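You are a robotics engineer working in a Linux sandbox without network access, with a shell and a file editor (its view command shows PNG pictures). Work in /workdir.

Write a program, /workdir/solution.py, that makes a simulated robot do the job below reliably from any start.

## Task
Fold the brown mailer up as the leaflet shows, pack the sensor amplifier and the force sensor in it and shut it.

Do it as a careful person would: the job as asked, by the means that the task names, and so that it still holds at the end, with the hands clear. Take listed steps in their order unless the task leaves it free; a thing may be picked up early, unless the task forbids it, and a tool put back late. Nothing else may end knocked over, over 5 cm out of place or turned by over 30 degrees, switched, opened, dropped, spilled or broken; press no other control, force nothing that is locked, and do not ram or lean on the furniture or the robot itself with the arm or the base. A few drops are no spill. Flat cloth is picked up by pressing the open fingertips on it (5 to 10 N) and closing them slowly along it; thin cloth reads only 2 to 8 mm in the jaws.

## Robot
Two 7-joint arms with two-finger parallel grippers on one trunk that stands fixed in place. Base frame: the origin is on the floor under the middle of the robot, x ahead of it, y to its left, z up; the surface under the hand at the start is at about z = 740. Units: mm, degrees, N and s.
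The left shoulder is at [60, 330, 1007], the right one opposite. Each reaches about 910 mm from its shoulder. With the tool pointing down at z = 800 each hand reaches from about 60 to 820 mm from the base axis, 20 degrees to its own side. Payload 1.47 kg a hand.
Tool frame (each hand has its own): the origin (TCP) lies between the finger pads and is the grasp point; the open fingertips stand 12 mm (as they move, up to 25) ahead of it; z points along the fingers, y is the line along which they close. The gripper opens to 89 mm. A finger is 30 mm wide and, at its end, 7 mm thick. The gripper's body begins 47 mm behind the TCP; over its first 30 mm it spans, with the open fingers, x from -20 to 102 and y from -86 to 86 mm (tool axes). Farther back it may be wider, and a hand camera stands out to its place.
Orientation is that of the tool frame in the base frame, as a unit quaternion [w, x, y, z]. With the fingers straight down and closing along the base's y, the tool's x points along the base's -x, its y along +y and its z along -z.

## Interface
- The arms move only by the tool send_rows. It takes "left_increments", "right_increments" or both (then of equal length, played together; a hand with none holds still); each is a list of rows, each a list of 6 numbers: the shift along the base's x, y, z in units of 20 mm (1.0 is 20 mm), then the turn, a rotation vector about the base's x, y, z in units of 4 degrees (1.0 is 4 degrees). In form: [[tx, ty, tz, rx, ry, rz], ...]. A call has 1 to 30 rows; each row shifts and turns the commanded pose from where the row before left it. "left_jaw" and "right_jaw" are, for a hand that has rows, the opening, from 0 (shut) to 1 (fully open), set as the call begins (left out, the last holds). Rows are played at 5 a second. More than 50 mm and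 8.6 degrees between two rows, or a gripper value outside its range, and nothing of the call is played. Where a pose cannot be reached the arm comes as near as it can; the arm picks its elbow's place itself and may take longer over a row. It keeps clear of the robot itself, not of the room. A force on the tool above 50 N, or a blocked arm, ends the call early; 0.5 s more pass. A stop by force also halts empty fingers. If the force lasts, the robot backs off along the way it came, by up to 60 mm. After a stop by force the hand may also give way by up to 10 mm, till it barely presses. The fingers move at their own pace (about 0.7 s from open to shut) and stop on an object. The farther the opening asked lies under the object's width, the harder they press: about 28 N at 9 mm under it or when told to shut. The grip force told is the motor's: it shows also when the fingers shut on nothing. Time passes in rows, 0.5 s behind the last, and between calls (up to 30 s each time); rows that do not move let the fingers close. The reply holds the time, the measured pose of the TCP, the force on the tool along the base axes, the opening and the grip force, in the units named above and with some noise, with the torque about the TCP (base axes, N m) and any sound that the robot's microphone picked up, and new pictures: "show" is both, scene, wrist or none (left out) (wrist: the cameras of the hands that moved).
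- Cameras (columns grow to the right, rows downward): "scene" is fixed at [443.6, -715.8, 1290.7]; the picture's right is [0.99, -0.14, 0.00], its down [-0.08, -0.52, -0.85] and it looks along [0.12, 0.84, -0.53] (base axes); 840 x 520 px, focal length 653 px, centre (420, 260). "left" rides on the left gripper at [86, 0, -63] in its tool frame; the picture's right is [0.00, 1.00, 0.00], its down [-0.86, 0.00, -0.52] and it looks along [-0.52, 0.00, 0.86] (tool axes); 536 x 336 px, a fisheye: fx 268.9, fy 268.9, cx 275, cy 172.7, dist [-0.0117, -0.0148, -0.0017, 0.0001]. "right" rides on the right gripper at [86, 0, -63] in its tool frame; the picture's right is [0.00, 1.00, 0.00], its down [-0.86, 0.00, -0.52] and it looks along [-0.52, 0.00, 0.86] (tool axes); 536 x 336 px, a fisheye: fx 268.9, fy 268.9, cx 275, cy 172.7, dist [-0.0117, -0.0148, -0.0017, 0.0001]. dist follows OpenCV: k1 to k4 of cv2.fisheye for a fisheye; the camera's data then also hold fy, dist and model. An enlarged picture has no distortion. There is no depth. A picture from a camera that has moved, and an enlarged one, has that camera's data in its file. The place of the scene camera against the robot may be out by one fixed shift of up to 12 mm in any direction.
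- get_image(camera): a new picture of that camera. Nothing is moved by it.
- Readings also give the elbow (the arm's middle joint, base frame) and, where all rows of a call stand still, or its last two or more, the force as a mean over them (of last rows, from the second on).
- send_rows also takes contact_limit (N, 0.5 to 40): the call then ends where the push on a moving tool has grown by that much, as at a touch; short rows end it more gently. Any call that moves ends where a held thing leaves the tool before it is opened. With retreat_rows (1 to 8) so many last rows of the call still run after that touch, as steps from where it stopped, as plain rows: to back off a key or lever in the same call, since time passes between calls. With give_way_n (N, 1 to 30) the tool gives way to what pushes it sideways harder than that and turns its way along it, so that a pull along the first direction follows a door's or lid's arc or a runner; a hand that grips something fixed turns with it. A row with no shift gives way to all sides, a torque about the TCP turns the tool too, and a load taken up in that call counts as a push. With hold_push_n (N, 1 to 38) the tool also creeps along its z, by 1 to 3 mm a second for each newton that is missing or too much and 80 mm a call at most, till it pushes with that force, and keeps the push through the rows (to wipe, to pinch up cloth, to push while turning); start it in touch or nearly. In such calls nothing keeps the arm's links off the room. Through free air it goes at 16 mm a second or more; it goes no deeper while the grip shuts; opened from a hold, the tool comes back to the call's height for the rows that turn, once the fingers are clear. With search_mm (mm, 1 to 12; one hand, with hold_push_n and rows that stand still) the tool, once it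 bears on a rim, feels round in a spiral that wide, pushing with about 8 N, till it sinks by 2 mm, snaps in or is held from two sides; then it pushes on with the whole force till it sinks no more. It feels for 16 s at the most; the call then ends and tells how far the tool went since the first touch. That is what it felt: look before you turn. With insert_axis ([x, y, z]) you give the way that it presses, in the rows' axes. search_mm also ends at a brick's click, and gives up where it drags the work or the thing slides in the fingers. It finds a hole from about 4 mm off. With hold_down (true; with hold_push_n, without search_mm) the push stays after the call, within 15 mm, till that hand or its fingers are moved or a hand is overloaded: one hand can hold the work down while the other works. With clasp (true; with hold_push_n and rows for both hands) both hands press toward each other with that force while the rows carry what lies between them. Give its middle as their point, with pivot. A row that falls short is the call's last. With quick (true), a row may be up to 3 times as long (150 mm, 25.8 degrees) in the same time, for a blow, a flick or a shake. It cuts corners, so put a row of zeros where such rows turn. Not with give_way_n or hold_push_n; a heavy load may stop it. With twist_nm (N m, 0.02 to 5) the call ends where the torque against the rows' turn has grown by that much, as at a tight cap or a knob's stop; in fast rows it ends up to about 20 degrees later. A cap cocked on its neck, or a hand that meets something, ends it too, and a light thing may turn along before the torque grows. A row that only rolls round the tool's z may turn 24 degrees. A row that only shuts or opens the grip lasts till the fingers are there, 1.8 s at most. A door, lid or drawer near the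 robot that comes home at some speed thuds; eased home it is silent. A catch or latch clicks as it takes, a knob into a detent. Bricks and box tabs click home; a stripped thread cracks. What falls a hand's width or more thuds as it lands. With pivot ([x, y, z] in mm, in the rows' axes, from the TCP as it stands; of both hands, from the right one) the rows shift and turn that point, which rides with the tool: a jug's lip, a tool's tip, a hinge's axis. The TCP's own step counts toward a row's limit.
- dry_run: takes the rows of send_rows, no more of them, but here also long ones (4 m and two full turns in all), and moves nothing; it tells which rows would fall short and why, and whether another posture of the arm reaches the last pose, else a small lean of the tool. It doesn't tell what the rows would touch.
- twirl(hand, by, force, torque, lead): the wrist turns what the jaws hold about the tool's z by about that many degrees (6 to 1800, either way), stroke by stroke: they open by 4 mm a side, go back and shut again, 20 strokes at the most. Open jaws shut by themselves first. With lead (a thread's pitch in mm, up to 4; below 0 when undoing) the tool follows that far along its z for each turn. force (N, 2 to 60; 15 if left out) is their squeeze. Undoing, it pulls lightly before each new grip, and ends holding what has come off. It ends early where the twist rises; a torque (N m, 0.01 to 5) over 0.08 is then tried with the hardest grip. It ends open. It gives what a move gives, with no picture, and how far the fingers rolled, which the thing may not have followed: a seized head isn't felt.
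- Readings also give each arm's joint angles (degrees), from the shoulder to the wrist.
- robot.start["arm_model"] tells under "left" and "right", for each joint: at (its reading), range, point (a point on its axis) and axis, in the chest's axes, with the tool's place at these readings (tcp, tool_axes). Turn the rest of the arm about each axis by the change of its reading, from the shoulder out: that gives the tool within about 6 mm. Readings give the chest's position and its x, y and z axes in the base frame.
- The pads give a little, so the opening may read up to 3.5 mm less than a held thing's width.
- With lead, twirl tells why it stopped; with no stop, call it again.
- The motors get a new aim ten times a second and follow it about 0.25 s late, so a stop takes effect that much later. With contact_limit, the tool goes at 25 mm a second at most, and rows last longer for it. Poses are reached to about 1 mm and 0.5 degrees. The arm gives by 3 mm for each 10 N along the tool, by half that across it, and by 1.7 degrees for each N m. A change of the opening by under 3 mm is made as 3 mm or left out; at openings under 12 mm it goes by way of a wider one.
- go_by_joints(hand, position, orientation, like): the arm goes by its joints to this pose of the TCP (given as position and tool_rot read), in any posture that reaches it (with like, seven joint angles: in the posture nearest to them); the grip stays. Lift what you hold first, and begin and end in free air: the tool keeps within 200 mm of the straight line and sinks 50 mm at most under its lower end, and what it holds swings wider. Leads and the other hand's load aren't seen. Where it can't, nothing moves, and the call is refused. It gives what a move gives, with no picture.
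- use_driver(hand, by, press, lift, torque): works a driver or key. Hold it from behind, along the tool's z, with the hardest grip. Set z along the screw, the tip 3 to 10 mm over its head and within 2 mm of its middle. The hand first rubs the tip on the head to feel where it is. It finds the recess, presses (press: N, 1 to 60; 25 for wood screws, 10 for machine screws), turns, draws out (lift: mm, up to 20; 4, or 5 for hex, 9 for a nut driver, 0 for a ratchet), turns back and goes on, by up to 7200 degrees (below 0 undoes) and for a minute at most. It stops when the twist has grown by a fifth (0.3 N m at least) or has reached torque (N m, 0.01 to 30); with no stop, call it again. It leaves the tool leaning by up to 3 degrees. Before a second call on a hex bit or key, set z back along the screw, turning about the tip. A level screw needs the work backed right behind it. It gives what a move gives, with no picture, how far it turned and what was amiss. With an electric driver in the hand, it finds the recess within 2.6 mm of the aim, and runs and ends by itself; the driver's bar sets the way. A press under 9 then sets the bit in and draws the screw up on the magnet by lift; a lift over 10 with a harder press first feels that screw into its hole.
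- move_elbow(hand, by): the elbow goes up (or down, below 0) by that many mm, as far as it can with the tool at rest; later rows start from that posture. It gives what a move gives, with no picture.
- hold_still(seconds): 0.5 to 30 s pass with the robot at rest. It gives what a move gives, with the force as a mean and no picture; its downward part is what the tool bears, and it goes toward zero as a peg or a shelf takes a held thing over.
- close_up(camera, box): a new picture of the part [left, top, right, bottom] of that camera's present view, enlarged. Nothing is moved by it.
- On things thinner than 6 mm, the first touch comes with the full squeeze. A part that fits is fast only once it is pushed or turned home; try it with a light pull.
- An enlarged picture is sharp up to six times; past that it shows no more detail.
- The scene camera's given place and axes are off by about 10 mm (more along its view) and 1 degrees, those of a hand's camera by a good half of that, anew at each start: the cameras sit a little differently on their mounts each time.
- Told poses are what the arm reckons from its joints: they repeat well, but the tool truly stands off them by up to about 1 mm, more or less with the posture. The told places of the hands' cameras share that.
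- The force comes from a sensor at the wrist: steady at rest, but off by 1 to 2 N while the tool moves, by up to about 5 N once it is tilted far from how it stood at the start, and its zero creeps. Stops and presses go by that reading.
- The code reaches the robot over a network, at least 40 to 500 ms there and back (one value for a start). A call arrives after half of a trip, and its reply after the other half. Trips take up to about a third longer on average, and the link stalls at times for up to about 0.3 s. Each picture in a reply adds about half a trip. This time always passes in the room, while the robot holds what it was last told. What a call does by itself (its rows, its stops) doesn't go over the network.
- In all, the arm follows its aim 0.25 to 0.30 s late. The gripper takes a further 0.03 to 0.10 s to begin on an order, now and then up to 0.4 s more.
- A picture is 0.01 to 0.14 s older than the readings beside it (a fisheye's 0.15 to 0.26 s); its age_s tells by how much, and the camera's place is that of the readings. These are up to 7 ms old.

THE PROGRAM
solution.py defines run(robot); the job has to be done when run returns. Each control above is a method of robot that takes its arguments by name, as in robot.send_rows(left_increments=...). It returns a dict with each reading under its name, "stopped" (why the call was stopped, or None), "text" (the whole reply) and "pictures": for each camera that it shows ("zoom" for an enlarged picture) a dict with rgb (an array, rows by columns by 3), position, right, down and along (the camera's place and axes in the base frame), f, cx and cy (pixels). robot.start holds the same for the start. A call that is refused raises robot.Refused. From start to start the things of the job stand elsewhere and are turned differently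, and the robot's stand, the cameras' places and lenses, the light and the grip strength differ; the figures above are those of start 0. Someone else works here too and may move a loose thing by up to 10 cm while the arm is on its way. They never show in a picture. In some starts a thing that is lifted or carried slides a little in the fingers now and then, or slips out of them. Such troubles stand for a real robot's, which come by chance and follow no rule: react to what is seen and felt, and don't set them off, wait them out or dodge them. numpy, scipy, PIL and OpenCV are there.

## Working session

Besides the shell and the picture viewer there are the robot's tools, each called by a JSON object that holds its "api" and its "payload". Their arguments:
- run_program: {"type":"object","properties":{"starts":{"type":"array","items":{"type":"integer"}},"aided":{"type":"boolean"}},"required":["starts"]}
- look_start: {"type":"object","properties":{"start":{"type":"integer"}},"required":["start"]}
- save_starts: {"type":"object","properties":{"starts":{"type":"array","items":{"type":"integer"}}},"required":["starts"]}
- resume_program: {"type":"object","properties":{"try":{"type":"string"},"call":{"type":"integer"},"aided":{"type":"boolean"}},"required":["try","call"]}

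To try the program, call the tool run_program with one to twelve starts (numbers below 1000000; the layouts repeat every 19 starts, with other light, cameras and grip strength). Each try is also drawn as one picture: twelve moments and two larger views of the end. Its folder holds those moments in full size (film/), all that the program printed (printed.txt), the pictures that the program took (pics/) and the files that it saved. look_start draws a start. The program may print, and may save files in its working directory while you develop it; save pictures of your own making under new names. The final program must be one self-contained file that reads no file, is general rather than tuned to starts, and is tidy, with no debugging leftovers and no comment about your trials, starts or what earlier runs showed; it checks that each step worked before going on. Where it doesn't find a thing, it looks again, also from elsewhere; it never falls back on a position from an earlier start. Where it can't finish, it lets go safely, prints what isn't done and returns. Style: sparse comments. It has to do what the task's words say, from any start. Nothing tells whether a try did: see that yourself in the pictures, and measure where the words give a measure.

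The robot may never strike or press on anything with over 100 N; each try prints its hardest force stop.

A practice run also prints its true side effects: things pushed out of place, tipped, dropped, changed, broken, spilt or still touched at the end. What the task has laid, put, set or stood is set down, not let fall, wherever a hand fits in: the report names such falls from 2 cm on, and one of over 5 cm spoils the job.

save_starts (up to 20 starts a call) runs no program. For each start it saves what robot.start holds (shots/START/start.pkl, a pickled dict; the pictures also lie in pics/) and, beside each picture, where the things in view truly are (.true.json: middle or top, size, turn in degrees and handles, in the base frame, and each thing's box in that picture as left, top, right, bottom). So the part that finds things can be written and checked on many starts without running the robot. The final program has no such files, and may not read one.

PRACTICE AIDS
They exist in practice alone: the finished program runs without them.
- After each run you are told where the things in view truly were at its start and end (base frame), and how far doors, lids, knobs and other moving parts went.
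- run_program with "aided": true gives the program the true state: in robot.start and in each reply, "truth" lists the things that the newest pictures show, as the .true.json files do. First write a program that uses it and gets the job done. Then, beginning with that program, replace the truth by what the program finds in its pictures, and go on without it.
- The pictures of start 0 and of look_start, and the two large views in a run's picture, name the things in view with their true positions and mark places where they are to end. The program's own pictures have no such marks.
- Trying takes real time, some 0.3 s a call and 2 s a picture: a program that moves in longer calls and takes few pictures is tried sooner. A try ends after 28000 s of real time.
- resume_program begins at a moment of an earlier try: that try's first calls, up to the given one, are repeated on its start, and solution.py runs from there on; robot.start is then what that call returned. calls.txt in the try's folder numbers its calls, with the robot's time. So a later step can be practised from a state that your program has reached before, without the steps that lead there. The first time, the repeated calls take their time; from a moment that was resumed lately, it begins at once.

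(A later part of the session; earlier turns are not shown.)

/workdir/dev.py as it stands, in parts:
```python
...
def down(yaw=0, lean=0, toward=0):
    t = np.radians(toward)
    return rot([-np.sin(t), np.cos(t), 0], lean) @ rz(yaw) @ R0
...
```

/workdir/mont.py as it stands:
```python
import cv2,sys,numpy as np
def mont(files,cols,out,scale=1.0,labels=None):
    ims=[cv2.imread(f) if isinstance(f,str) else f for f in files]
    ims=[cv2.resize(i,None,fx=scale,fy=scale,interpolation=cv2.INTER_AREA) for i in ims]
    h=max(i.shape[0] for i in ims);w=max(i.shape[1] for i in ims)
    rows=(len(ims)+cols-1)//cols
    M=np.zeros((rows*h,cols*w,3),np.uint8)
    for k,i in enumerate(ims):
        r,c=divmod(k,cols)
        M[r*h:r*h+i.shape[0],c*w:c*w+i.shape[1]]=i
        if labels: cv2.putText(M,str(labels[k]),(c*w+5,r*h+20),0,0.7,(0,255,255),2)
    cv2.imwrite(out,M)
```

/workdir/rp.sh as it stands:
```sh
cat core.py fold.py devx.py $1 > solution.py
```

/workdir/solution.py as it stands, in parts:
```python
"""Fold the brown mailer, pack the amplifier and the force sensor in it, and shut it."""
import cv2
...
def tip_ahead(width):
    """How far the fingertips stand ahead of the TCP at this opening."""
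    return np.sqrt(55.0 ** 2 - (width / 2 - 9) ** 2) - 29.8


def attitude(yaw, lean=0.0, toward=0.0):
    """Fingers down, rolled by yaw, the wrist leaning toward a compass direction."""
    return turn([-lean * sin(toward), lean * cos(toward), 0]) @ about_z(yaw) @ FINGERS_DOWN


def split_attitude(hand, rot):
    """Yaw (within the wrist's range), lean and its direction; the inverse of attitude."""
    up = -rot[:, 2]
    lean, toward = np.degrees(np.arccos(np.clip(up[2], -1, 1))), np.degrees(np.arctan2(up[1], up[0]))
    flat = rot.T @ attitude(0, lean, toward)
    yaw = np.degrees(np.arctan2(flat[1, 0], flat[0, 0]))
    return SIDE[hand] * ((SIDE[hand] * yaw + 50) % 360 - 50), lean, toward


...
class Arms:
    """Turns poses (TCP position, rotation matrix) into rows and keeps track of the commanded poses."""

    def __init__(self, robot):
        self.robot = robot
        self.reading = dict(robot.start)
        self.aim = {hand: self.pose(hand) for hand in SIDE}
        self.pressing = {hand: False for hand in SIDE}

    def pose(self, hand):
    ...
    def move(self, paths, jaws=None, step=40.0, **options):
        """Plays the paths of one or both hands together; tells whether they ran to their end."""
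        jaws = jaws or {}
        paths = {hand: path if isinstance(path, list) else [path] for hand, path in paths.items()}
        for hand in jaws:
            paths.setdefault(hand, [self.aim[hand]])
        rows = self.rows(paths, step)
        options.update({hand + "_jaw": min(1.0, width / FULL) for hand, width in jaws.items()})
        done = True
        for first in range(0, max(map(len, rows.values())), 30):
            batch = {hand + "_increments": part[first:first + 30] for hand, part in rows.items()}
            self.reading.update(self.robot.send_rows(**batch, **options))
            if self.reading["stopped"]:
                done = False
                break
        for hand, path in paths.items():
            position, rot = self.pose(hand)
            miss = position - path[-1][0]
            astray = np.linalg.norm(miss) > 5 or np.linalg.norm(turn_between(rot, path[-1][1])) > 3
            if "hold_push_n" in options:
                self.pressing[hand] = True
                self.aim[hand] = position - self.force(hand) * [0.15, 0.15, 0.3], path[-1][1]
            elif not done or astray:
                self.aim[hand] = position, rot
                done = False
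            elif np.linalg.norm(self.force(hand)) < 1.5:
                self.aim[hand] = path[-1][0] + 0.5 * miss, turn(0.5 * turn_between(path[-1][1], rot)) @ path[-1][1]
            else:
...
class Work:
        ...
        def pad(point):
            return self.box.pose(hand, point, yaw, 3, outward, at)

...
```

View /workdir/start0/pics/000_scene.png

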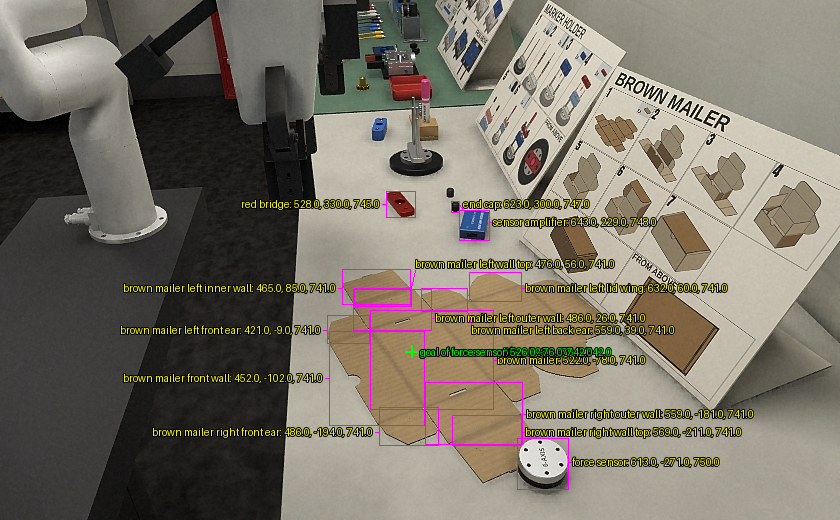

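```bash
cd /workdir && ls pics v runs shots/1 shots/1/pics; cat zm.py; cat geo.py; cat rect.py; python3 -c "
import json
T=json.load(open('shots/1/pics/000_scene.true.json'))
for t in (T if isinstance(T,list) else T.get('things',T)): print(t)
"
```

```text
pics:

runs:
002_start11
003_start1
004_start1
005_start1
006_start1
007_start1
008_start1
009_start1
010_start1
011_start1
012_start1
013_start1

shots/1:
pics
start.pkl

shots/1/pics:
000_left.json
000_left.png
000_left.true.json
000_right.json
000_right.png
000_right.true.json
000_scene.json
000_scene.png
000_scene.true.json

v:
a.png
b.png
import sys,glob
from mont import *
d=sorted(glob.glob('runs/*'))[-1] if len(sys.argv)<2 or sys.argv[1]=='-' else glob.glob('runs/%03d*'%int(sys.argv[1]))[0]
f=[x for x in sorted(glob.glob(d+'/pics/*.png')) if '/000_' not in x]
if len(sys.argv)>4: f=eval('f[%s]'%sys.argv[4]) if ':' in sys.argv[4] else [f[int(i)] for i in sys.argv[4].split(',')]
cols=int(sys.argv[2]) if len(sys.argv)>2 else 3
sc=float(sys.argv[3]) if len(sys.argv)>3 else 0.6
mont(f,cols,'v/a.png',sc,[x.split('/')[-1][:-4] for x in f]);print(d,len(f))
import json,numpy as np,collections
D=collections.defaultdict(list)
for i in range(19):
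    T={}
    for c in ['scene','left','right']:
        for t in json.load(open(f'shots/{i}/pics/000_{c}.true.json'))['things']: T[t['name']]=t
    m=T['brown mailer'];c=np.array(m['centre']);a=np.radians(m['yaw']+90)
    # refine angle by pivots
    R=np.array([[np.cos(a),np.sin(a),0],[-np.sin(a),np.cos(a),0],[0,0,1]])
    for n,t in T.items():
        if n.startswith('brown mailer '):
            for k in ['centre','pivot','top']:
                if k in t: D[n,k].append(R@(np.array(t[k])-c))
            if 'handles' in t: D[n,'h'].append(R@(np.array(t['handles'][0])-c))
            if 'axis' in t: D[n,'axis'].append(R@np.array(t['axis']))
            if 'shut_open' in t: D[n,'so'].append(t['shut_open'])
for k in sorted(D): print(k,len(D[k]),np.round(np.mean(D[k],0),1),np.round(np.std(D[k],0),1))
import pickle,numpy as np,cv2
from mont import mont
ims=[]
S=[1,11,9,2,8,14]
for i in S:
    c=pickle.load(open(f'shots/{i}/start.pkl','rb'))['pictures']['scene']
    Y,X=np.meshgrid(np.arange(450,-450,-1.5),np.arange(900,250,-1.5))
    d=np.stack([X,Y,0*X+740],-1)-c['position'];z=d@c['along']
    im=cv2.remap(c['rgb'][...,::-1].copy(),(c['cx']+c['f']*(d@c['right'])/z).astype('f4'),(c['cy']+c['f']*(d@c['down'])/z).astype('f4'),1)
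    for g in range(-400,401,100):
        x=int((450-g)/1.5);cv2.line(im,(x,0),(x,999),(0,160,255),1);cv2.putText(im,str(g),(x,430),0,.35,(0,0,255))
    for g in range(300,900,100):
        y=int((900-g)/1.5);cv2.line(im,(0,y),(999,y),(0,160,255),1);cv2.putText(im,str(g),(0,y),0,.35,(0,0,255))
    ims.append(im)
mont(ims,3,'v/a.png',1,S)
{'name': 'brown mailer', 'centre': [486.0, -100.0, 741.0], 'size': [161.0, 92.0, 2.0], 'yaw': -88.0, 'tilt': 0, 'foot_top_z': [740.0, 742.0], 'box': [346, 294, 457, 398]}
{'name': 'sensor amplifier', 'centre': [630.0, 66.0, 748.0], 'size': [70.0, 42.0, 17.0], 'yaw': -7.0, 'tilt': 0, 'foot_top_z': [740.0, 757.0], 'box': [429, 226, 481, 256]}
{'name': 'brown mailer inside', 'top': [490.0, -100.0, 742.0], 'size': [122.0, 66.0], 'yaw': -88.0}
{'name': 'force sensor', 'centre': [676.0, -336.0, 749.0], 'size': [50.0, 50.0, 18.0], 'yaw': 129.0, 'tilt': 0, 'foot_top_z': [740.0, 758.0], 'box': [604, 417, 652, 463]}
{'name': 'brown mailer left inner wall', 'centre': [481.0, 71.0, 741.0], 'handles': [[480.0, 92.0, 741.0]], 'moves': 'turns', 'axis': [1.0, 0.03, 0.0], 'pivot': [482.0, 43.0, 741.0], 'now': -0.0, 'shut_open': [90.0, 0.0], 'box': [333, 245, 393, 282]}
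{'name': 'brown mailer left wall top', 'centre': [482.0, 41.0, 741.0], 'moves': 'turns', 'axis': [1.0, 0.03, 0.0], 'pivot': [482.0, 38.0, 741.0], 'now': -0.0, 'shut_open': [90.0, 0.0], 'box': [335, 268, 394, 284]}
{'name': 'brown mailer left outer wall', 'centre': [483.0, 10.0, 741.0], 'moves': 'turns', 'axis': [1.0, 0.03, 0.0], 'pivot': [484.0, -20.0, 741.0], 'now': -0.0, 'shut_open': [90.0, 0.0], 'box': [334, 269, 410, 311]}
{'name': 'brown mailer left front ear', 'centre': [410.0, -4.0, 741.0], 'handles': [[413.0, 10.0, 741.0]], 'moves': 'turns', 'axis': [1.0, 0.03, 0.0], 'pivot': [408.0, -24.0, 741.0], 'now': -0.0, 'shut_open': [90.0, 0.0], 'box': [304, 293, 345, 322]}
{'name': 'red bridge', 'centre': [478.0, 280.0, 745.0], 'size': [84.0, 28.0, 10.0], 'yaw': -75.0, 'tilt': 0, 'foot_top_z': [740.0, 750.0]}
{'name': 'brown mailer right front ear', 'centre': [416.0, -201.0, 741.0], 'handles': [[420.0, -215.0, 741.0]], 'moves': 'turns', 'axis': [-1.0, -0.03, 0.0], 'pivot': [413.0, -181.0, 741.0], 'now': -0.0, 'shut_open': [90.0, 0.0], 'box': [340, 397, 394, 434]}
{'name': 'end cap', 'centre': [573.0, 250.0, 747.0], 'size': [14.0, 14.0, 15.0], 'yaw': -90.0, 'tilt': 0, 'foot_top_z': [740.0, 755.0], 'box': [378, 179, 386, 191]}
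{'name': 'brown mailer left back ear', 'centre': [556.0, 0.0, 741.0], 'handles': [[552.0, 14.0, 741.0]], 'moves': 'turns', 'axis': [1.0, 0.03, 0.0], 'pivot': [559.0, -20.0, 741.0], 'now': 0.0, 'shut_open': [90.0, 0.0], 'box': [403, 270, 448, 295]}
{'name': 'brown mailer right inner wall', 'centre': [491.0, -272.0, 741.0], 'handles': [[492.0, -293.0, 741.0]], 'moves': 'turns', 'axis': [-1.0, -0.03, 0.0], 'pivot': [490.0, -244.0, 741.0], 'now': -0.0, 'shut_open': [90.0, 0.0], 'box': [406, 415, 496, 478]}
{'name': 'brown mailer right wall top', 'centre': [490.0, -242.0, 741.0], 'moves': 'turns', 'axis': [-1.0, -0.03, 0.0], 'pivot': [490.0, -239.0, 741.0], 'now': -0.0, 'shut_open': [90.0, 0.0], 'box': [405, 412, 477, 437]}
{'name': 'brown mailer right outer wall', 'centre': [489.0, -210.0, 741.0], 'moves': 'turns', 'axis': [-1.0, -0.03, 0.0], 'pivot': [488.0, -181.0, 741.0], 'now': -0.0, 'shut_open': [90.0, 0.0], 'box': [386, 376, 478, 436]}
{'name': 'end cap', 'centre': [573.0, 305.0, 747.0], 'size': [14.0, 14.0, 15.0], 'yaw': -90.0, 'tilt': 0, 'foot_top_z': [740.0, 755.0], 'box': [368, 163, 377, 174]}
```

```bash
cd /workdir && ls runs/008_start1 runs/013_start1; cat e3.py | head -60; cat runs/008_start1/printed.txt | head -30; python3 -c "
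import pickle
s=pickle.load(open('shots/1/start.pkl','rb'))
print(s.keys())
m=s['arm_model']['right']
print(m)
"; tail -5 runs/013_start1/calls.txt | cut -c1-300
```

```text
runs/008_start1:
calls.txt
film
film.png
pics
printed.txt
solution.py

runs/013_start1:
calls.txt
film
film.png
pics
printed.txt
solution.py
def run(robot):
    b=Bot(robot); b.o=np.array([490,-102,740.]); b.B=rz(2)
    W=60; off=(0,-30,tipz(60))
    b.go(right=b.P((-115,-35,30),down(-90,40,180),off))
    b.go(right=b.P((-108,-35,6),down(-90,40,180),off),step=10)
    def pose(a,r=48):
        t=np.radians(a)
        return b.P((-46-r*np.cos(t)-np.sin(t),-35,1+r*np.sin(t)-np.cos(t)),down(-90,np.interp(a,[0,110,170],[40,40,10]),180),off)
    b.go(right=[pose(x) for x in np.linspace(5,65,5)])
    b.go(right=b.shift('right',(-50,0,-10)))
    b.go(rj=0)
    off=(0,6,24.5)
    for a,dw in ((90,0),(90,0),(105,0),(120,0),(120,0),(120,10),(135,0),(135,0),(135,10),(142,0),(142,30)):
        b.go(right=[b.P((-115,-35,14),down(-90,40,180),off)]+[pose(x) for x in np.linspace(20,a,a//12)])
        if dw: b.note(b.r.hold_still(seconds=dw))
        print(a,dw,b.F('right'),end='')
        b.zoom((-50,0,20),120)
        b.go(right=[pose(x) for x in np.linspace(a,max(20,a-100),8)]+[b.P((-115,-35,14),down(-90,40,180),off)])
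        b.zoom((-50,0,20),120)
    for i in range(3):
        b.r.hold_still(seconds=30)
        b.zoom((-50,0,20),120)
[-28.9  -0.  -22.6]
 t=9.4 L tip [ 27.6 -12.4   7.2] F [-3.8  4.2 20.3] w 0.0 | R tip [-79.9 -34.8   6.7] F [-0.1 -0.1  0.1] w 60.1 |
 t=11.1 L tip [ 27.7 -12.6   7.2] F [-3.6  3.9 20.2] w 0.0 | R tip [-77.6 -34.8  -0.7] F [ 0.2 -0.   0.2] w 60.1 |
 t=12.7 L tip [ 28.3 -12.9   7.1] F [-2.3  2.9 19.5] w 0.0 | R tip [-70.9 -35.7  -2. ] F [-5.8 -1.5  3. ] w 61.2 |
-101.00813269917035 -35.78149013228114 0.13176941841504686
    front -0 ([488.0, -102.0, 741.0], -88.0, 0)
 t=14.4 L tip [ 30.5 -13.1   7.2] F [ 0.2  1.8 19.2] w 0.0 | R tip [-58.  -36.6  30.5] F [-6.7 -2.4  2.7] w 61.2 |
    front 34 ([490.0, -102.0, 741.0], -88.0, 0)
 t=15.4 L tip [ 30.6 -13.1   7.2] F [-0.   2.1 19.8] w 0.0 | R tip [-79.5 -34.9  31.1] F [-0.5 -0.3  0. ] w 60.1 |
    front 12 ([490.0, -102.0, 741.0], -88.0, 0)
dict_keys(['stopped', 'text', 'clock', 'left_position', 'left_tool_rot', 'left_ft_force', 'left_ft_torque', 'left_gripper_width', 'left_grasp_force', 'left_joint angles', 'left_elbow', 'right_position', 'right_tool_rot', 'right_ft_force', 'right_ft_torque', 'right_gripper_width', 'right_grasp_force', 'right_joint angles', 'right_elbow', 'chest position', 'chest axes', 'pictures', 'arm_model'])
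{'at': [73.28, -44.81, -40.87, 125.36, -27.49, 91.32, -139.01], 'range': [[-175.0, 175.0], [-116.0, 118.0], [-175.0, 175.0], [-3.0, 181.0], [-175.0, 175.0], [-95.0, 178.0], [-175.0, 175.0]], 'point': [[60.0, -330.0, 0.0], [60.0, -330.0, 0.0], [0.6, -527.8, 207.9], [41.6, -510.7, 235.9], [322.2, -314.0, 312.8], [322.2, -314.0, 312.8], [379.6, -264.1, 215.9]], 'axis': [[0.0, 0.0, 1.0], [-0.9577, 0.2876, 0.0], [-0.2027, -0.6749, 0.7095], [-0.5907, 0.6622, 0.4612], [0.7543, 0.6561, 0.024], [-0.6563, 0.7545, -0.0004], [0.001, 0.0004, -1.0]], 'slides': [False, False, False, False, False, False, False], 'tcp': [379.8, -264.0, 66.1], 'tool_axes': [[-1.0, -0.0005, -0.001], [-0.0005, 1.0, 0.0004], [0.001, 0.0004, -1.0]]}
37 77.0 s send_rows
38 77.2 s close_up
39 78.2 s send_rows
40 79.0 s send_rows
41 79.1 s close_up
```

```bash
cd /workdir
python3 - <<'EOF'
import json,numpy as np
for i in range(19):
    T={}
    for c in ['scene','left','right']:
        for t in json.load(open(f'shots/{i}/pics/000_{c}.true.json'))['things']: T[t['name']]=t
    m=T['brown mailer'];a=T.get('sensor amplifier');f=T.get('force sensor');b=T.get('red bridge')
    print(i,'blank',m['centre'][:2],m['yaw']+90,'amp',a and (a['centre'],a['yaw']),'fs',f and f['centre'],'edge',b and b['centre'][0]-178,'bridge y',b and b['centre'][1])
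EOF
```

```text
0 blank [522.0, -78.0] 19.0 amp ([643.0, 229.0, 748.0], -108.0) fs [613.0, -271.0, 750.0] edge 350.0 bridge y 330.0
1 blank [486.0, -100.0] 2.0 amp ([630.0, 66.0, 748.0], -7.0) fs [676.0, -336.0, 749.0] edge 300.0 bridge y 280.0
2 blank [588.0, -48.0] -38.0 amp ([712.0, 263.0, 748.0], 139.0) fs [705.0, -188.0, 751.0] edge 450.0 bridge y 430.0
3 blank [510.0, 39.0] -39.0 amp ([723.0, 140.0, 748.0], -111.0) fs [726.0, -203.0, 749.0] edge 350.0 bridge y 380.0
4 blank [490.0, -86.0] -40.0 amp ([556.0, 241.0, 748.0], 156.0) fs [544.0, -281.0, 751.0] edge 350.0 bridge y 380.0
5 blank [491.0, 18.0] 23.0 amp ([680.0, 228.0, 748.0], 6.0) fs [592.0, -187.0, 749.0] edge None bridge y None
6 blank [475.0, -67.0] -20.0 amp ([566.0, 207.0, 748.0], 20.0) fs [739.0, -210.0, 749.0] edge 350.0 bridge y 380.0
7 blank [449.0, -135.0] -32.0 amp ([647.0, 141.0, 748.0], -178.0) fs [663.0, -288.0, 750.0] edge 300.0 bridge y 330.0
8 blank [438.0, -110.0] 21.0 amp ([503.0, 167.0, 748.0], -162.0) fs [617.0, -254.0, 749.0] edge None bridge y None
9 blank [535.0, -211.0] -15.0 amp ([718.0, 46.0, 748.0], 23.0) fs [734.0, -313.0, 751.0] edge 350.0 bridge y 280.0
10 blank [543.0, -39.0] -27.0 amp ([687.0, 157.0, 748.0], 40.0) fs [677.0, -195.0, 751.0] edge 350.0 bridge y 380.0
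11 blank [491.0, -58.0] -1.0 amp ([613.0, 186.0, 748.0], 150.0) fs [622.0, -273.0, 749.0] edge 350.0 bridge y 380.0
12 blank [432.0, -19.0] 13.0 amp ([646.0, 254.0, 748.0], 34.0) fs [668.0, -140.0, 749.0] edge None bridge y None
13 blank [543.0, -50.0] 35.0 amp ([538.0, 203.0, 748.0], -30.0) fs [700.0, -214.0, 750.0] edge None bridge y None
14 blank [519.0, 22.0] -25.0 amp ([659.0, 177.0, 750.0], -135.0) fs [761.0, -186.0, 749.0] edge 400.0 bridge y 380.0
15 blank [475.0, 71.0] -22.0 amp ([699.0, 256.0, 748.0], -108.0) fs [594.0, -208.0, 749.0] edge None bridge y None
16 blank [488.0, -111.0] -21.0 amp ([635.0, 189.0, 748.0], -123.0) fs [664.0, -219.0, 751.0] edge 350.0 bridge y 380.0
17 blank [517.0, 63.0] -6.0 amp ([739.0, 337.0, 748.0], -39.0) fs [666.0, -116.0, 749.0] edge None bridge y None
18 blank [481.0, -159.0] 35.0 amp ([522.0, 115.0, 748.0], 167.0) fs [650.0, -327.0, 749.0] edge 300.0 bridge y 280.0
```

```bash
cd /workdir && cat > core.py <<'EOF'
"""Fold the brown mailer, pack the amplifier and the force sensor in it, and shut it."""
import cv2
import numpy as np
from scipy import ndimage
from scipy.optimize import least_squares
from scipy.spatial.transform import Rotation

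LEFT, RIGHT = "left", "right"
SIDE = {LEFT: 1, RIGHT: -1}
OTHER = {LEFT: RIGHT, RIGHT: LEFT}
FINGERS_DOWN = np.diag([-1.0, 1.0, -1.0])
UP = np.array([0.0, 0.0, 1.0])
FULL = 89.0
PLATE = 6.5
CARD = 1.9
TABLE = 740.0


class Unfinished(Exception):
    pass


def sin(deg):
    return np.sin(np.radians(deg))


def cos(deg):
    return np.cos(np.radians(deg))


def turn(vector_deg):
    return Rotation.from_rotvec(vector_deg, degrees=True).as_matrix()


def turn_between(a, b):
    return Rotation.from_matrix(b @ a.T).as_rotvec(degrees=True)


def about_z(deg):
    return turn([0, 0, deg])


def tip_ahead(width):
    """How far the fingertips stand ahead of the TCP at this opening."""
    return np.sqrt(55.0 ** 2 - (width / 2 - 9) ** 2) - 29.8


def tip_reach(rot, direction, width=0.0):
    """How far the fingertips stand out from their middle in that direction."""
    x, y, z = rot.T @ direction
    return 12 * abs(x) + (width / 2 + PLATE) * abs(y) + 4 * (np.hypot(x, z) - z)


def attitude(yaw, lean=0.0, toward=0.0):
    """Fingers down, rolled by yaw, the wrist leaning toward a compass direction."""
    return turn([-lean * sin(toward), lean * cos(toward), 0]) @ about_z(yaw) @ FINGERS_DOWN


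def split_attitude(hand, rot):
    """Yaw (within the wrist's range), lean and its direction; the inverse of attitude."""
    up = -rot[:, 2]
    lean, toward = np.degrees(np.arccos(np.clip(up[2], -1, 1))), np.degrees(np.arctan2(up[1], up[0]))
    flat = rot.T @ attitude(0, lean, toward)
    yaw = np.degrees(np.arctan2(flat[1, 0], flat[0, 0]))
    return SIDE[hand] * ((SIDE[hand] * yaw + 70) % 360 - 70), lean, toward


def blend(hand, a, b, t):
    (ya, la, ta), (yb, lb, tb) = split_attitude(hand, a[1]), split_attitude(hand, b[1])
    lean = (1 - t) * la * np.array([cos(ta), sin(ta)]) + t * lb * np.array([cos(tb), sin(tb)])
    rot = attitude(ya + t * (yb - ya), np.hypot(*lean), np.degrees(np.arctan2(lean[1], lean[0])))
    tip = (1 - t) * (a[0] + 24 * a[1][:, 2]) + t * (b[0] + 24 * b[1][:, 2])
    return tip - 24 * rot[:, 2], rot


def increments(poses):
    return np.array([np.r_[(b[0] - a[0]) / 20, turn_between(a[1], b[1]) / 4] for a, b in zip(poses, poses[1:])])


class Arms:
    """Turns poses (TCP position, rotation matrix) into rows and keeps track of the commanded poses."""

    def __init__(self, robot):
        self.robot = robot
        self.reading = dict(robot.start)
        self.aim = {hand: self.pose(hand) for hand in SIDE}

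    def pose(self, hand):
        w, x, y, z = self.reading[hand + "_tool_rot"]
        return np.array(self.reading[hand + "_position"], float), Rotation.from_quat([x, y, z, w]).as_matrix()

    def force(self, hand):
        return np.array(self.reading[hand + "_ft_force"], float)

    def width(self, hand):
        return self.reading[hand + "_gripper_width"]

    def shifted(self, hand, by):
        return self.aim[hand][0] + by, self.aim[hand][1]

    def subdivide(self, paths, step):
        poses = {hand: [self.aim[hand]] for hand in paths}
        for i in range(max(map(len, paths.values()))):
            ends = {hand: (poses[hand][-1], path[min(i, len(path) - 1)]) for hand, path in paths.items()}
            count = 1
            while True:
                legs = {hand: [a] + [blend(hand, a, b, k / count) for k in range(1, count)] + [b] for hand, (a, b) in ends.items()}
                rows = np.vstack([increments(leg) for leg in legs.values()])
                size = (np.linalg.norm(rows.reshape(-1, 2, 3), axis=2) / [step / 20, 2.1]).max()
                if size <= 1.001:
                    break
                count = max(count + 1, int(count * size))
            for hand, leg in legs.items():
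                poses[hand] += leg[1:]
        return {hand: path[1:] for hand, path in poses.items()}

    def move(self, paths, jaws=None, step=40.0, **options):
        """Plays the paths of one or both hands together; tells whether they ran to their end."""
        jaws = jaws or {}
        paths = {hand: path if isinstance(path, list) else [path] for hand, path in paths.items()}
        for hand in jaws:
            paths.setdefault(hand, [self.aim[hand]])
        options.update({hand + "_jaw": min(1.0, width / FULL) for hand, width in jaws.items()})
        restarts = 0
        while any(paths.values()):
            paths = self.subdivide(paths, step)
            batch = {hand: path[:30] for hand, path in paths.items()}
            rows = {hand + "_increments": increments([self.aim[hand]] + part).tolist() for hand, part in batch.items()}
            self.reading.update(self.robot.send_rows(**rows, **options))
            stopped = self.reading["stopped"]
            if stopped:
                self.aim.update({hand: self.pose(hand) for hand in batch})
                # Open fingers that were merely pushed apart also count as having let something go.
                if "left the tool" not in stopped or restarts == 2:
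                    return False
                restarts += 1
                misses = sum(np.linalg.norm([pose[0] - self.aim[hand][0] for pose in part], axis=1) for hand, part in batch.items())
                paths = {hand: path[int(np.argmin(misses)):] for hand, path in paths.items()}
            elif all([self.settle(hand, part[-1], "hold_push_n" in options) for hand, part in batch.items()]):
                paths = {hand: path[30:] for hand, path in paths.items()}
            else:
                return False
        return True

    def settle(self, hand, goal, pushing):
        position, rot = self.pose(hand)
        miss, twist = position - goal[0], turn_between(goal[1], rot)
        if pushing:
            self.aim[hand] = position - self.force(hand) * [0.15, 0.15, 0.3], goal[1]
        elif np.linalg.norm(miss) > 6 or np.linalg.norm(twist) > 4:
            self.aim[hand] = position, rot
            return False
        elif np.linalg.norm(self.force(hand)) < 1.5:
            self.aim[hand] = goal[0] + 0.5 * miss, turn(0.5 * twist) @ goal[1]
        else:
            self.aim[hand] = goal
        return True

    def wait(self, seconds):
        self.reading.update(self.robot.hold_still(seconds=seconds))

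    def grip(self, hand, width):
        self.move({}, {hand: width})

    def press(self, hand, force, path=None, along=(0, 0, -1), rows=5, **options):
        path = path or [self.aim[hand]] * rows
        return self.move({hand: path}, hold_push_n=force, insert_axis=[float(x) for x in along], **options)

    def lift(self, hand, by):
        self.move({hand: self.shifted(hand, by * UP)}, step=25)
        self.aim[hand] = self.pose(hand)


EOF
cat > fold.py <<'EOF'
FRONT, BACK, WALL = -46.0, 46.2, 57.3
EAR = 78.3


class Box:
    """The mailer's frame: u toward the lid, v to the left, z up from the table.

    Points and attitudes are given as for the left hand and are mirrored for the right one.
    """

    def __init__(self):
        self.place = np.zeros(3)

    def to_base(self, point):
        return about_z(self.place[2]) @ np.array(point, float) + [self.place[0], self.place[1], TABLE]

    def from_base(self, point):
        return about_z(-self.place[2]) @ (np.array(point, float) - [self.place[0], self.place[1], TABLE])

    def direction(self, hand, vector):
        return about_z(self.place[2]) @ np.multiply(vector, [1, SIDE[hand], 1])

    def pose(self, hand, point, rot, width=0.0, finger=0):
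        """Puts the middle of the fingertips at the point, or with finger=+-1 the end of that pad."""
        position = np.array(point, float) - rot @ [0, finger * width / 2, tip_ahead(width)]
        mirror = np.diag([1.0, SIDE[hand], 1.0])
        return self.to_base(mirror @ position), about_z(self.place[2]) @ mirror @ rot @ mirror

    def touch(self, hand, point, normal, rot, width=0.0):
        """Puts the fingertips against the face that has this point and normal."""
        normal = np.array(normal, float)
        return self.pose(hand, point + normal * tip_reach(rot, -normal, width), rot, width)


def raised(pose, by):
    return pose[0] + by * UP, pose[1]


def front_point(angle, radius, v, out=0.0):
    return np.array([FRONT - radius * cos(angle) - out * sin(angle), v, CARD / 2 + radius * sin(angle) - out * cos(angle)])


class Work:
    def __init__(self, arms, box):
        self.arms, self.box = arms, box

    def travel(self, goals, jaws=None, height=150):
        """Up to a clear height, across, and down to the goals."""
        paths = {}
        for hand, (position, rot) in goals.items():
            start, start_rot = self.arms.aim[hand]
            level = max(TABLE + height, position[2])
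            paths[hand] = [(np.r_[start[:2], max(level, start[2])], start_rot), (np.r_[position[:2], level], rot), (position, rot)]
        return self.arms.move(paths, jaws)

    def park_pose(self, hand):
        return self.box.pose(hand, (-10, 240, 150), attitude(90, 20, 90))

    def hold(self, hand, u, v, rot, force=20, height=150, z=CARD):
        goal = self.box.touch(hand, (u, v, z), UP, rot)
        self.travel({hand: raised(goal, 14)}, {hand: 0}, height)
        self.arms.move({hand: raised(goal, 3)}, step=10)
        self.arms.press(hand, force, hold_down=True)

    def pinch_pose(self, hand, v=28, lean=0.0, width=0.0, radius=30):
        return self.box.pose(hand, front_point(90, radius, v), attitude(90, lean, 90), width)

    def raise_front(self, hand, v=28, width=40):
        """Catches the flat front wall's edge on a pad, swings it upright and pinches it."""
        arms, box = self.arms, self.box
        rot = attitude(90, 3, 180)
        start = box.pose(hand, (FRONT - WALL - 5, v, 0.3), rot, width, 1)
        self.travel({hand: raised(start, 8)}, {hand: width}, 100)
        arms.move({hand: start}, step=3)
        arms.press(hand, 6, along=box.direction(hand, [1, 0, 0]))
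        DEV.show('pad')
        arc = [(WALL * (1 - cos(angle)) + extra, 0, WALL * sin(angle)) for angle, extra in ((7, 0.3), (16, 0.8), (26, 1.3), (36, 1.8), (46, 2.0))]
        arc += [(29, 0, 43), (40, 0, 40), (48, 0, 33)]
        arms.move({hand: [arms.shifted(hand, box.direction(hand, offset)) for offset in arc]})
        DEV.show('up'); DEV.look('up', (-50, 0, 30))
        arms.lift(OTHER[hand], 20)
        self.travel({OTHER[hand]: self.park_pose(OTHER[hand])}, height=40)
        for opening in (26, 14):
            arms.move({hand: box.pose(hand, front_point(85, 32, v, 1), attitude(90), opening, 1)}, {hand: opening})
        arms.move({hand: self.pinch_pose(hand, v)}, {hand: 0})
        arms.wait(0.5)
        DEV.show('pinch'); DEV.look('pinch', (-50, 0, 30))

    def carry(self, hand, place, v=28):
        self.arms.move({hand: raised(self.pinch_pose(hand, v), 2)})
        self.box.place = np.array(place, float)
        self.arms.move({hand: [raised(self.pinch_pose(hand, v), 2), self.pinch_pose(hand, v)]}, step=20)

    def swing(self, hand, angle, v=28):
        """Creases the back wall by swinging the base up over it while the lid is held down."""
        arms, other = self.arms, OTHER[hand]

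        def pose(a):
            lean = np.interp(a, [0, 90, 145], [0, 10, 20])
            span = BACK - FRONT - np.interp(a, [30, 70], [0, 0.7])
            hinge = np.array([BACK - span * cos(a), v, CARD / 2 + span * sin(a)])
            return self.box.pose(hand, hinge + 30 * np.array([sin(lean), 0, cos(lean)]), attitude(90, lean, 0))

        self.hold(other, 168, 45, attitude(90, 45, 80), height=60)
        DEV.show('hold')
        arms.move({hand: [pose(a) for a in np.linspace(8, angle, 16)]})
        arms.wait(5)
        DEV.show('swing'); DEV.look('swing', (90, 0, 40), fit=False)
        arms.move({hand: [pose(a) for a in np.linspace(angle, 90, 7)[1:]]})
        arms.lift(other, 20)
        arms.move({other: arms.shifted(other, self.box.direction(other, [0, 150, 30]))})
        arms.move({hand: [pose(a) for a in np.linspace(80, 0, 9)]})
        DEV.show('down'); DEV.look('down', (0, 0, 50))

    def crease_front(self, hand, angle):
        arms, box, other = self.arms, self.box, OTHER[hand]

        def pose(a, v, radius=47):
            return box.pose(hand, front_point(a, radius, v, 1), attitude(90, np.interp(a, [90, 130], [0, 14]), 180), 20, 1)

        self.hold(other, 15, 122, attitude(90, 40, 90), 25, height=60)
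        arms.move({hand: pose(90, 28, 30)}, {hand: 20})
        arms.move({hand: [pose(88, 28, 45), pose(88, -28, 45)] + [pose(a, -28) for a in np.linspace(100, angle, 6)]}, step=15)
        arms.wait(5)
        DEV.show('front'); DEV.look('front', (0, 0, 30))
        arms.move({hand: [pose(a, -28) for a in np.linspace(angle, 75, 8)[1:]]}, step=15)
        DEV.look('front rest', (0, 0, 30))
        arms.move({hand: self.pinch_pose(hand, 45, 25, 20, 36)}, step=15)
        arms.move({hand: self.pinch_pose(hand, 45, 25, 0, 36)}, {hand: 0})
        arms.lift(other, 25)

    def fold_ear(self, hand, end, angle):
        """Over-folds the front (end=-1) or the back (end=1) ear so that it stays along the side."""
        rot = attitude(90, 55, 90)
        hinge = np.array([FRONT if end < 0 else BACK + 1, EAR, 19])

        def pose(a, gap=0.0):
            along, normal = np.array([-end * sin(a), cos(a), 0]), np.array([end * cos(a), sin(a), 0])
            radius = np.interp(a, [0, 90, 145], [30, 27, 34])
            return self.box.touch(hand, hinge + radius * along + (CARD / 2 + gap) * normal, normal, rot)

        outside = self.box.pose(hand, (end * 68, 150, 22), rot)
        self.arms.move({hand: [outside, pose(0, 14)] + [pose(a) for a in np.linspace(0, angle, 10)]}, {hand: 0})
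        self.arms.wait(2)
        DEV.show('ear'); DEV.look('ear', (0, 60 * SIDE[hand], 30), 120)
        self.arms.move({hand: [pose(a) for a in np.linspace(angle, 70, 5)[1:]] + [self.box.pose(hand, (end * 15, 150, 22), rot)]})
        DEV.look('ear rest', (0, 60 * SIDE[hand], 30), 120)


EOF
cat > devx.py <<'EOF'

np.set_printoptions(precision=1, suppress=True, linewidth=200)
from scipy.spatial import cKDTree
def short(n):
    return n[13:].replace('left ', 'L').replace('right ', 'R').replace(' wall', '').replace('wall ', '').replace('front ear', 'fe').replace('back ear', 'be').replace('lid wing', 'wing').replace(' flap', '')
FIX={'front wall':(-46,0),'back wall':(46.2,0),'left outer wall':(0,80.7),'right outer wall':(0,-80.7)}
def hand_points(w):
    t=tip_ahead(w);B=[((-20,20),(-50,50),(-80,-47)),((-37,37),(-50,50),(-165,-80)),((-57,-30),(-16,16),(-122,-77)),((79,105),(-13,13),(-93,-67)),((-42,42),(-42,42),(-290,-165))]
    for s in (1,-1):
        for x,a,b,d0,d1 in ((14,0,6.5,0,39),(9,0,12.5,7,42),(14,0,18,42,55),(14,10,50,60,72)):
            B.append(((-x,x),sorted((s*(w/2+a),s*(w/2+b))),(t-d1,t-d0)))
    return np.vstack([np.stack(np.meshgrid(*[np.linspace(a,b,2+int((b-a)/14)) for a,b in box]),-1).reshape(-1,3) for box in B])
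class Dev:
    def __init__(s, robot, arms, box):
        s.r=robot; s.a=arms; s.box=box; s.cam=None; s.T={}; s.gap=999; s.slack=999; s.near=999; s.quiet=False
        for t in robot.start.get('truth') or []: s.T[t['name']]=t
        if 'brown mailer' in s.T: s.fit(list(s.T.values()))
        om=arms.move
        def move(paths,jaws=None,**k):
            s.check(paths,jaws or {})
            ok=om(paths,jaws,**k)
            if not ok: print('   !! move', list(paths), (arms.reading['stopped'] or 'astray')[:140], [(arms.pose(h)[0]-(p[-1] if isinstance(p,list) else p)[0]) for h,p in paths.items()], arms.reading['text'].split('chest axes')[-1].split('\n')[1:3] if not arms.reading['stopped'] else '')
            s.sounds()
            return ok
        arms.move=move
    def sounds(s):
        extra=[l[:120] for l in s.a.reading['text'].split('\n') if 'sound' in l or 'click' in l or 'thud' in l or 'hear' in l]
        if extra: print('   ',extra)
    def check(s,paths,jaws):
        if not paths: return
        P=s.a.subdivide({h:p if isinstance(p,list) else [p] for h,p in paths.items()},40)
        H={h:hand_points(jaws.get(h,s.a.width(h))) for h in SIDE}
        for i in range(len(list(P.values())[0])):
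            q={h:P[h][i] if h in P else s.a.aim[h] for h in SIDE}
            if np.linalg.norm(q[LEFT][0]-q[RIGHT][0])<330:
                W={h:H[h]@q[h][1].T+q[h][0] for h in SIDE}
                s.gap=min(s.gap,cKDTree(W[LEFT]).query(W[RIGHT],distance_upper_bound=100)[0].min())
            for h in P:
                z=q[h][1][:,2];d=q[h][0]-247*z-[60,330*SIDE[h],1007];al=d@z
                s.slack=min(s.slack,640-np.hypot(al,np.sqrt(d@d-al*al)-76));s.near=min(s.near,d[0]+60)
    def fit(s,T):
        A=[];B=[];m=None
        for t in T:
            if t['name']=='brown mailer': m=t;A.append((0,0));B.append(t['centre'][:2])
            n=t['name'][13:]
            if n in FIX: A.append(FIX[n]);B.append(t['pivot'][:2])
        if m is None: return
        A=np.array(A,float);B=np.array(B,float);a=(m['yaw']+180)%180-90
        if len(A)>2:
            x=A-A.mean(0);y=B-B.mean(0)
            a2=np.degrees(np.arctan2((x[:,0]*y[:,1]-x[:,1]*y[:,0]).sum(),(x*y).sum()))
            a=np.clip((a+a2)/2,a-.5,a+.5)
        o=(B-A@about_z(a)[:2,:2].T).mean(0)
        s.box.place=np.array([o[0],o[1],a])
    def look(s,tag='',p=(0,0,30),r=170,fit=True):
        if s.quiet: return
        if s.cam is None: s.cam=(s.r.start.get('pictures') or {}).get('scene') or s.r.get_image(camera='scene')['pictures']['scene']
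        c=s.cam
        d=s.box.to_base(p)-c['position'];z=d@c['along']
        x=c['cx']+c['f']*(d@c['right'])/z;y=c['cy']+c['f']*(d@c['down'])/z;k=c['f']*r/z
        rep=s.r.close_up(camera='scene',box=[int(b) for b in (max(0,x-k),max(0,y-k*.62),min(840,x+k),min(520,y+k*.62))])
        s.tell(tag,rep,fit)
    def cam_look(s,tag,h,fit=False):
        if not s.quiet: s.tell(tag,s.r.get_image(camera=h),fit)
    def tell(s,tag,rep,fit):
        T=rep.get('truth') or []
        for t in T: s.T[t['name']]=t
        old=s.box.place.copy();s.fit(T);new=s.box.place.copy()
        if not fit: s.box.place=old
        tilt=[t['tilt'] for t in T if t['name']=='brown mailer']
        print(tag,'|',' '.join('%s %.0f'%(short(t['name']),t['now']) for t in sorted(T,key=lambda t:short(t['name'])) if 'now' in t and abs(t['now'])>1.5),'| d',new-old,'tilt %s'%tilt[0] if tilt and tilt[0] else '')
    def ang(s,n):
        return s.T['brown mailer '+n]['now']
    def show(s,tag='',hands=(LEFT,RIGHT)):
        o=[]
        for h in hands:
            p,R=s.a.pose(h);w=s.a.width(h)
            o.append('%s %s F%s w%.0f'%(h[0].upper(),s.box.from_base(p+tip_ahead(w)*R[:,2]),about_z(-s.box.place[2])@s.a.force(h),w))
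        print(tag,*o,'gap %.0f slack %.0f near %.0f'%(s.gap,s.slack,s.near));s.gap=s.slack=s.near=999
EOF
cat > mock.py <<'EOF'
import sys,pickle,json,numpy as np,importlib.util
from scipy.spatial.transform import Rotation as Ro
class Mock:
    class Refused(Exception): pass
    def __init__(s,i):
        s.start=pickle.load(open(f'shots/{i}/start.pkl','rb'))
        s.start['truth']=[t for c in ['left','right','scene'] for t in json.load(open(f'shots/{i}/pics/000_{c}.true.json'))['things']]
        s.s={k:v for k,v in s.start.items() if k not in('truth','pictures')};s.s['text']='';s.n=0;s.rows=0
    def send_rows(s,**k):
        s.n+=1
        for h in('left','right'):
            if h+'_increments' not in k: continue
            R=np.array(k[h+'_increments']);assert 1<=len(R)<=30
            assert np.linalg.norm(R[:,:3],axis=1).max()<=2.5 and np.linalg.norm(R[:,3:],axis=1).max()<=2.15
            w,x,y,z=s.s[h+'_tool_rot'];r=Ro.from_quat([x,y,z,w])
            for q in R: r=Ro.from_rotvec(q[3:]*4,degrees=True)*r
            x,y,z,w=r.as_quat();s.s[h+'_tool_rot']=[w,x,y,z];s.s[h+'_position']=list(np.array(s.s[h+'_position'])+R[:,:3].sum(0)*20)
            if h+'_jaw' in k: s.s[h+'_gripper_width']=89*k[h+'_jaw']
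        s.rows+=len(R)
        return dict(s.s)
    def hold_still(s,seconds): return dict(s.s)
    def close_up(s,**k): return dict(s.s)
    def get_image(s,**k): return dict(s.s,pictures=s.start['pictures'])
if __name__=='__main__':
    sp=importlib.util.spec_from_file_location('sol','solution.py');m=importlib.util.module_from_spec(sp);sp.loader.exec_module(m)
    m.Dev.tell=lambda *a:None
    r=Mock(int(sys.argv[1]));m.run(r);print(r.n,'calls',r.rows,'rows')
EOF
cat > e6.py <<'EOF'
def run(robot):
    global DEV
    a=Arms(robot);box=Box();w=Work(a,box);DEV=d=Dev(robot,a,box)
    w.travel({RIGHT:w.park_pose(RIGHT),LEFT:w.park_pose(LEFT)})
    w.hold(LEFT,22,-15,attitude(180,35,45),height=60)
    d.show('hold')
    w.raise_front(RIGHT)
    w.carry(RIGHT,(470,-50,0))
    d.look('carried')
    w.swing(RIGHT,143)
    w.crease_front(RIGHT,143)
    d.show('re');d.look('repinched')
    w.fold_ear(LEFT,-1,143)
    w.fold_ear(LEFT,1,143)
EOF
sh rp.sh e6.py && python3 mock.py 11
```

```text
hold L [ 22.  -15.   12.8] F[0. 0. 0.] w0 R [ -10.  -244.1  161.4] F[0. 0. 0.] w89 gap 999 slack 77 near 470
pad L [ 22.  -15.   12.8] F[0. 0. 0.] w0 R [-88.3 -28.    1.3] F[0. 0. 0.] w40 gap 47 slack 269 near 388
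up L [ 22.  -15.   12.8] F[0. 0. 0.] w0 R [-40.3 -28.   34.3] F[0. 0. 0.] w40 gap 11 slack 266 near 389
pinch L [-10. 240. 150.] F[0. 0. 0.] w0 R [-46.  -28.   30.9] F[0. 0. 0.] w0 gap 2 slack 65 near 445
hold L [168.   45.   15.2] F[0. 0. 0.] w0 R [-46.  -28.   30.9] F[0. 0. 0.] w0 gap 999 slack 84 near 424
swing L [168.   45.   15.2] F[0. 0. 0.] w0 R [129.4 -28.   84.3] F[0. 0. 0.] w0 gap 4 slack 26 near 430
down L [168.  195.   65.2] F[0. 0. 0.] w0 R [-46.  -28.   30.9] F[0. 0. 0.] w0 gap 16 slack 40 near 424
front L [ 15.  122.   13.5] F[0. 0. 0.] w0 R [ 0.6 28.  32.5] F[0. 0. 0.] w20 gap 14 slack 104 near 400
re L [ 15.  122.   38.5] F[0. 0. 0.] w0 R [-46.  -45.   36.9] F[0. 0. 0.] w0 gap 17 slack 232 near 399
ear L [-17.1  57.8  19. ] F[0. 0. 0.] w0 R [-46.  -45.   36.9] F[0. 0. 0.] w0 gap 61 slack 295 near 402
ear L [18.3 57.8 19. ] F[0. 0. 0.] w0 R [-46.  -45.   36.9] F[0. 0. 0.] w0 gap 72 slack 224 near 446
36 calls 222 rows
```

```bash
cd /workdir && python3 - <<'EOF'
import re
s=open('core.py').read()
s=s.replace('''    def lift(self, hand, by):
        self.move({hand: self.shifted(hand, by * UP)}, step=25)
        self.aim[hand] = self.pose(hand)
''','''    def let_up(self, hand, back=50):
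        """Ends a press: straight up first, so as not to drag the work, then back along the fingers."""
        position, rot = self.shifted(hand, 12 * UP)
        self.move({hand: [(position, rot), (position - back * rot[:, 2], rot)]}, step=20)
        self.aim[hand] = self.pose(hand)
''')
open('core.py','w').write(s)
s=open('fold.py').read()
s=s.replace('''        arms.lift(OTHER[hand], 20)
        self.travel({OTHER[hand]: self.park_pose(OTHER[hand])}, height=40)
''','''        arms.let_up(OTHER[hand], 100)
        self.travel({OTHER[hand]: self.park_pose(OTHER[hand])}, height=40)
''')
s=s.replace("self.hold(other, 168, 45, attitude(90, 45, 80), height=60)","self.hold(other, 172, 100, attitude(90, 42, 85), height=60)")
s=s.replace("        arms.lift(other, 20)\n        arms.move({other: arms.shifted(other, self.box.direction(other, [0, 150, 30]))})\n","        arms.let_up(other, 100)\n")
s=s.replace("arms.lift(other, 25)","arms.let_up(other)")
s=s.replace("self.hold(other, 15, 122, attitude(90, 40, 90), 25, height=60)","self.hold(other, 15, 125, attitude(90, 45, 90), 25, height=60)")
s=s.replace("pose(88, -28, 45)","pose(88, 0, 45)").replace("pose(a, -28)","pose(a, -20)").replace("pose(88, 0, 45)","pose(88, -20, 45)")
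open('fold.py','w').write(s)
EOF
cat > e6.py <<'EOF'
def run(robot):
    global DEV
    a=Arms(robot);box=Box();w=Work(a,box);DEV=d=Dev(robot,a,box)
    w.travel({RIGHT:w.park_pose(RIGHT),LEFT:w.park_pose(LEFT)})
    for p in ((150,60),(10,110)):
        R=attitude(0,31,0);w.travel({LEFT:(box.to_base((p[0],p[1],260))-R@[86,0,-63],R)})
        d.cam_look('outline',LEFT)
        robot.close_up(camera=LEFT,box=[115,40,435,305])
    w.hold(LEFT,22,-15,attitude(180,40,30),height=60)
    d.show('hold')
    w.raise_front(RIGHT)
    w.carry(RIGHT,(470,-50,0))
    d.look('carried')
    w.swing(RIGHT,143)
    w.crease_front(RIGHT,143)
    d.show('re');d.look('repinched')
    w.fold_ear(LEFT,-1,143)
    w.fold_ear(LEFT,1,143)
EOF
sh rp.sh e6.py && python3 mock.py 11
```

```text
hold L [ 22.  -15.   14.4] F[0. 0. 0.] w0 R [ -10.  -244.1  161.4] F[0. 0. 0.] w89 gap 999 slack -126 near 470
pad L [ 22.  -15.   14.4] F[0. 0. 0.] w0 R [-88.3 -28.    1.3] F[0. 0. 0.] w40 gap 50 slack 269 near 388
up L [ 22.  -15.   14.4] F[0. 0. 0.] w0 R [-40.3 -28.   34.3] F[0. 0. 0.] w40 gap 23 slack 266 near 389
pinch L [-10. 240. 150.] F[0. 0. 0.] w0 R [-46.  -28.   30.9] F[0. 0. 0.] w0 gap 21 slack -22 near 445
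hold L [172.  100.   14.3] F[0. 0. 0.] w0 R [-46.  -28.   30.9] F[0. 0. 0.] w0 gap 999 slack 107 near 424
swing L [172.  100.   14.3] F[0. 0. 0.] w0 R [129.4 -28.   84.3] F[0. 0. 0.] w0 gap 15 slack 26 near 430
down L [177.8 166.7 100.6] F[0. 0. 0.] w0 R [-46.  -28.   30.9] F[0. 0. 0.] w0 gap 23 slack 40 near 424
front L [ 15.  125.   14.6] F[0. 0. 0.] w0 R [ 0.6 20.  32.5] F[0. 0. 0.] w20 gap 16 slack 110 near 400
re L [ 15.  160.4  61.9] F[0. 0. 0.] w0 R [-46.  -45.   36.9] F[0. 0. 0.] w0 gap 19 slack 237 near 399
ear L [-17.1  57.8  19. ] F[0. 0. 0.] w0 R [-46.  -45.   36.9] F[0. 0. 0.] w0 gap 61 slack 295 near 402
ear L [18.3 57.8 19. ] F[0. 0. 0.] w0 R [-46.  -45.   36.9] F[0. 0. 0.] w0 gap 72 slack 224 near 446
37 calls 257 rows
```

```bash
cd /workdir && sed -i 's/R=attitude(0,31,0)/R=attitude(90,31,90)/; s/((150,60),(10,110))/((150,40),(0,110))/' e6.py && sed -i 's/arms.let_up(OTHER\[hand\], 100)/arms.let_up(OTHER[hand], 60)/' fold.py && sh rp.sh e6.py && python3 mock.py 11 | cut -d' ' -f1,14- | head -4
```

```text
hold R [ -10.  -244.1  161.4] F[0. 0. 0.] w89 gap 999 slack 26 near 470
pad R [-88.3 -28.    1.3] F[0. 0. 0.] w40 gap 50 slack 269 near 388
up R [-40.3 -28.   34.3] F[0. 0. 0.] w40 gap 23 slack 266 near 389
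pinch   30.9] F[0. 0. 0.] w0 gap 21 slack -7 near 445
```

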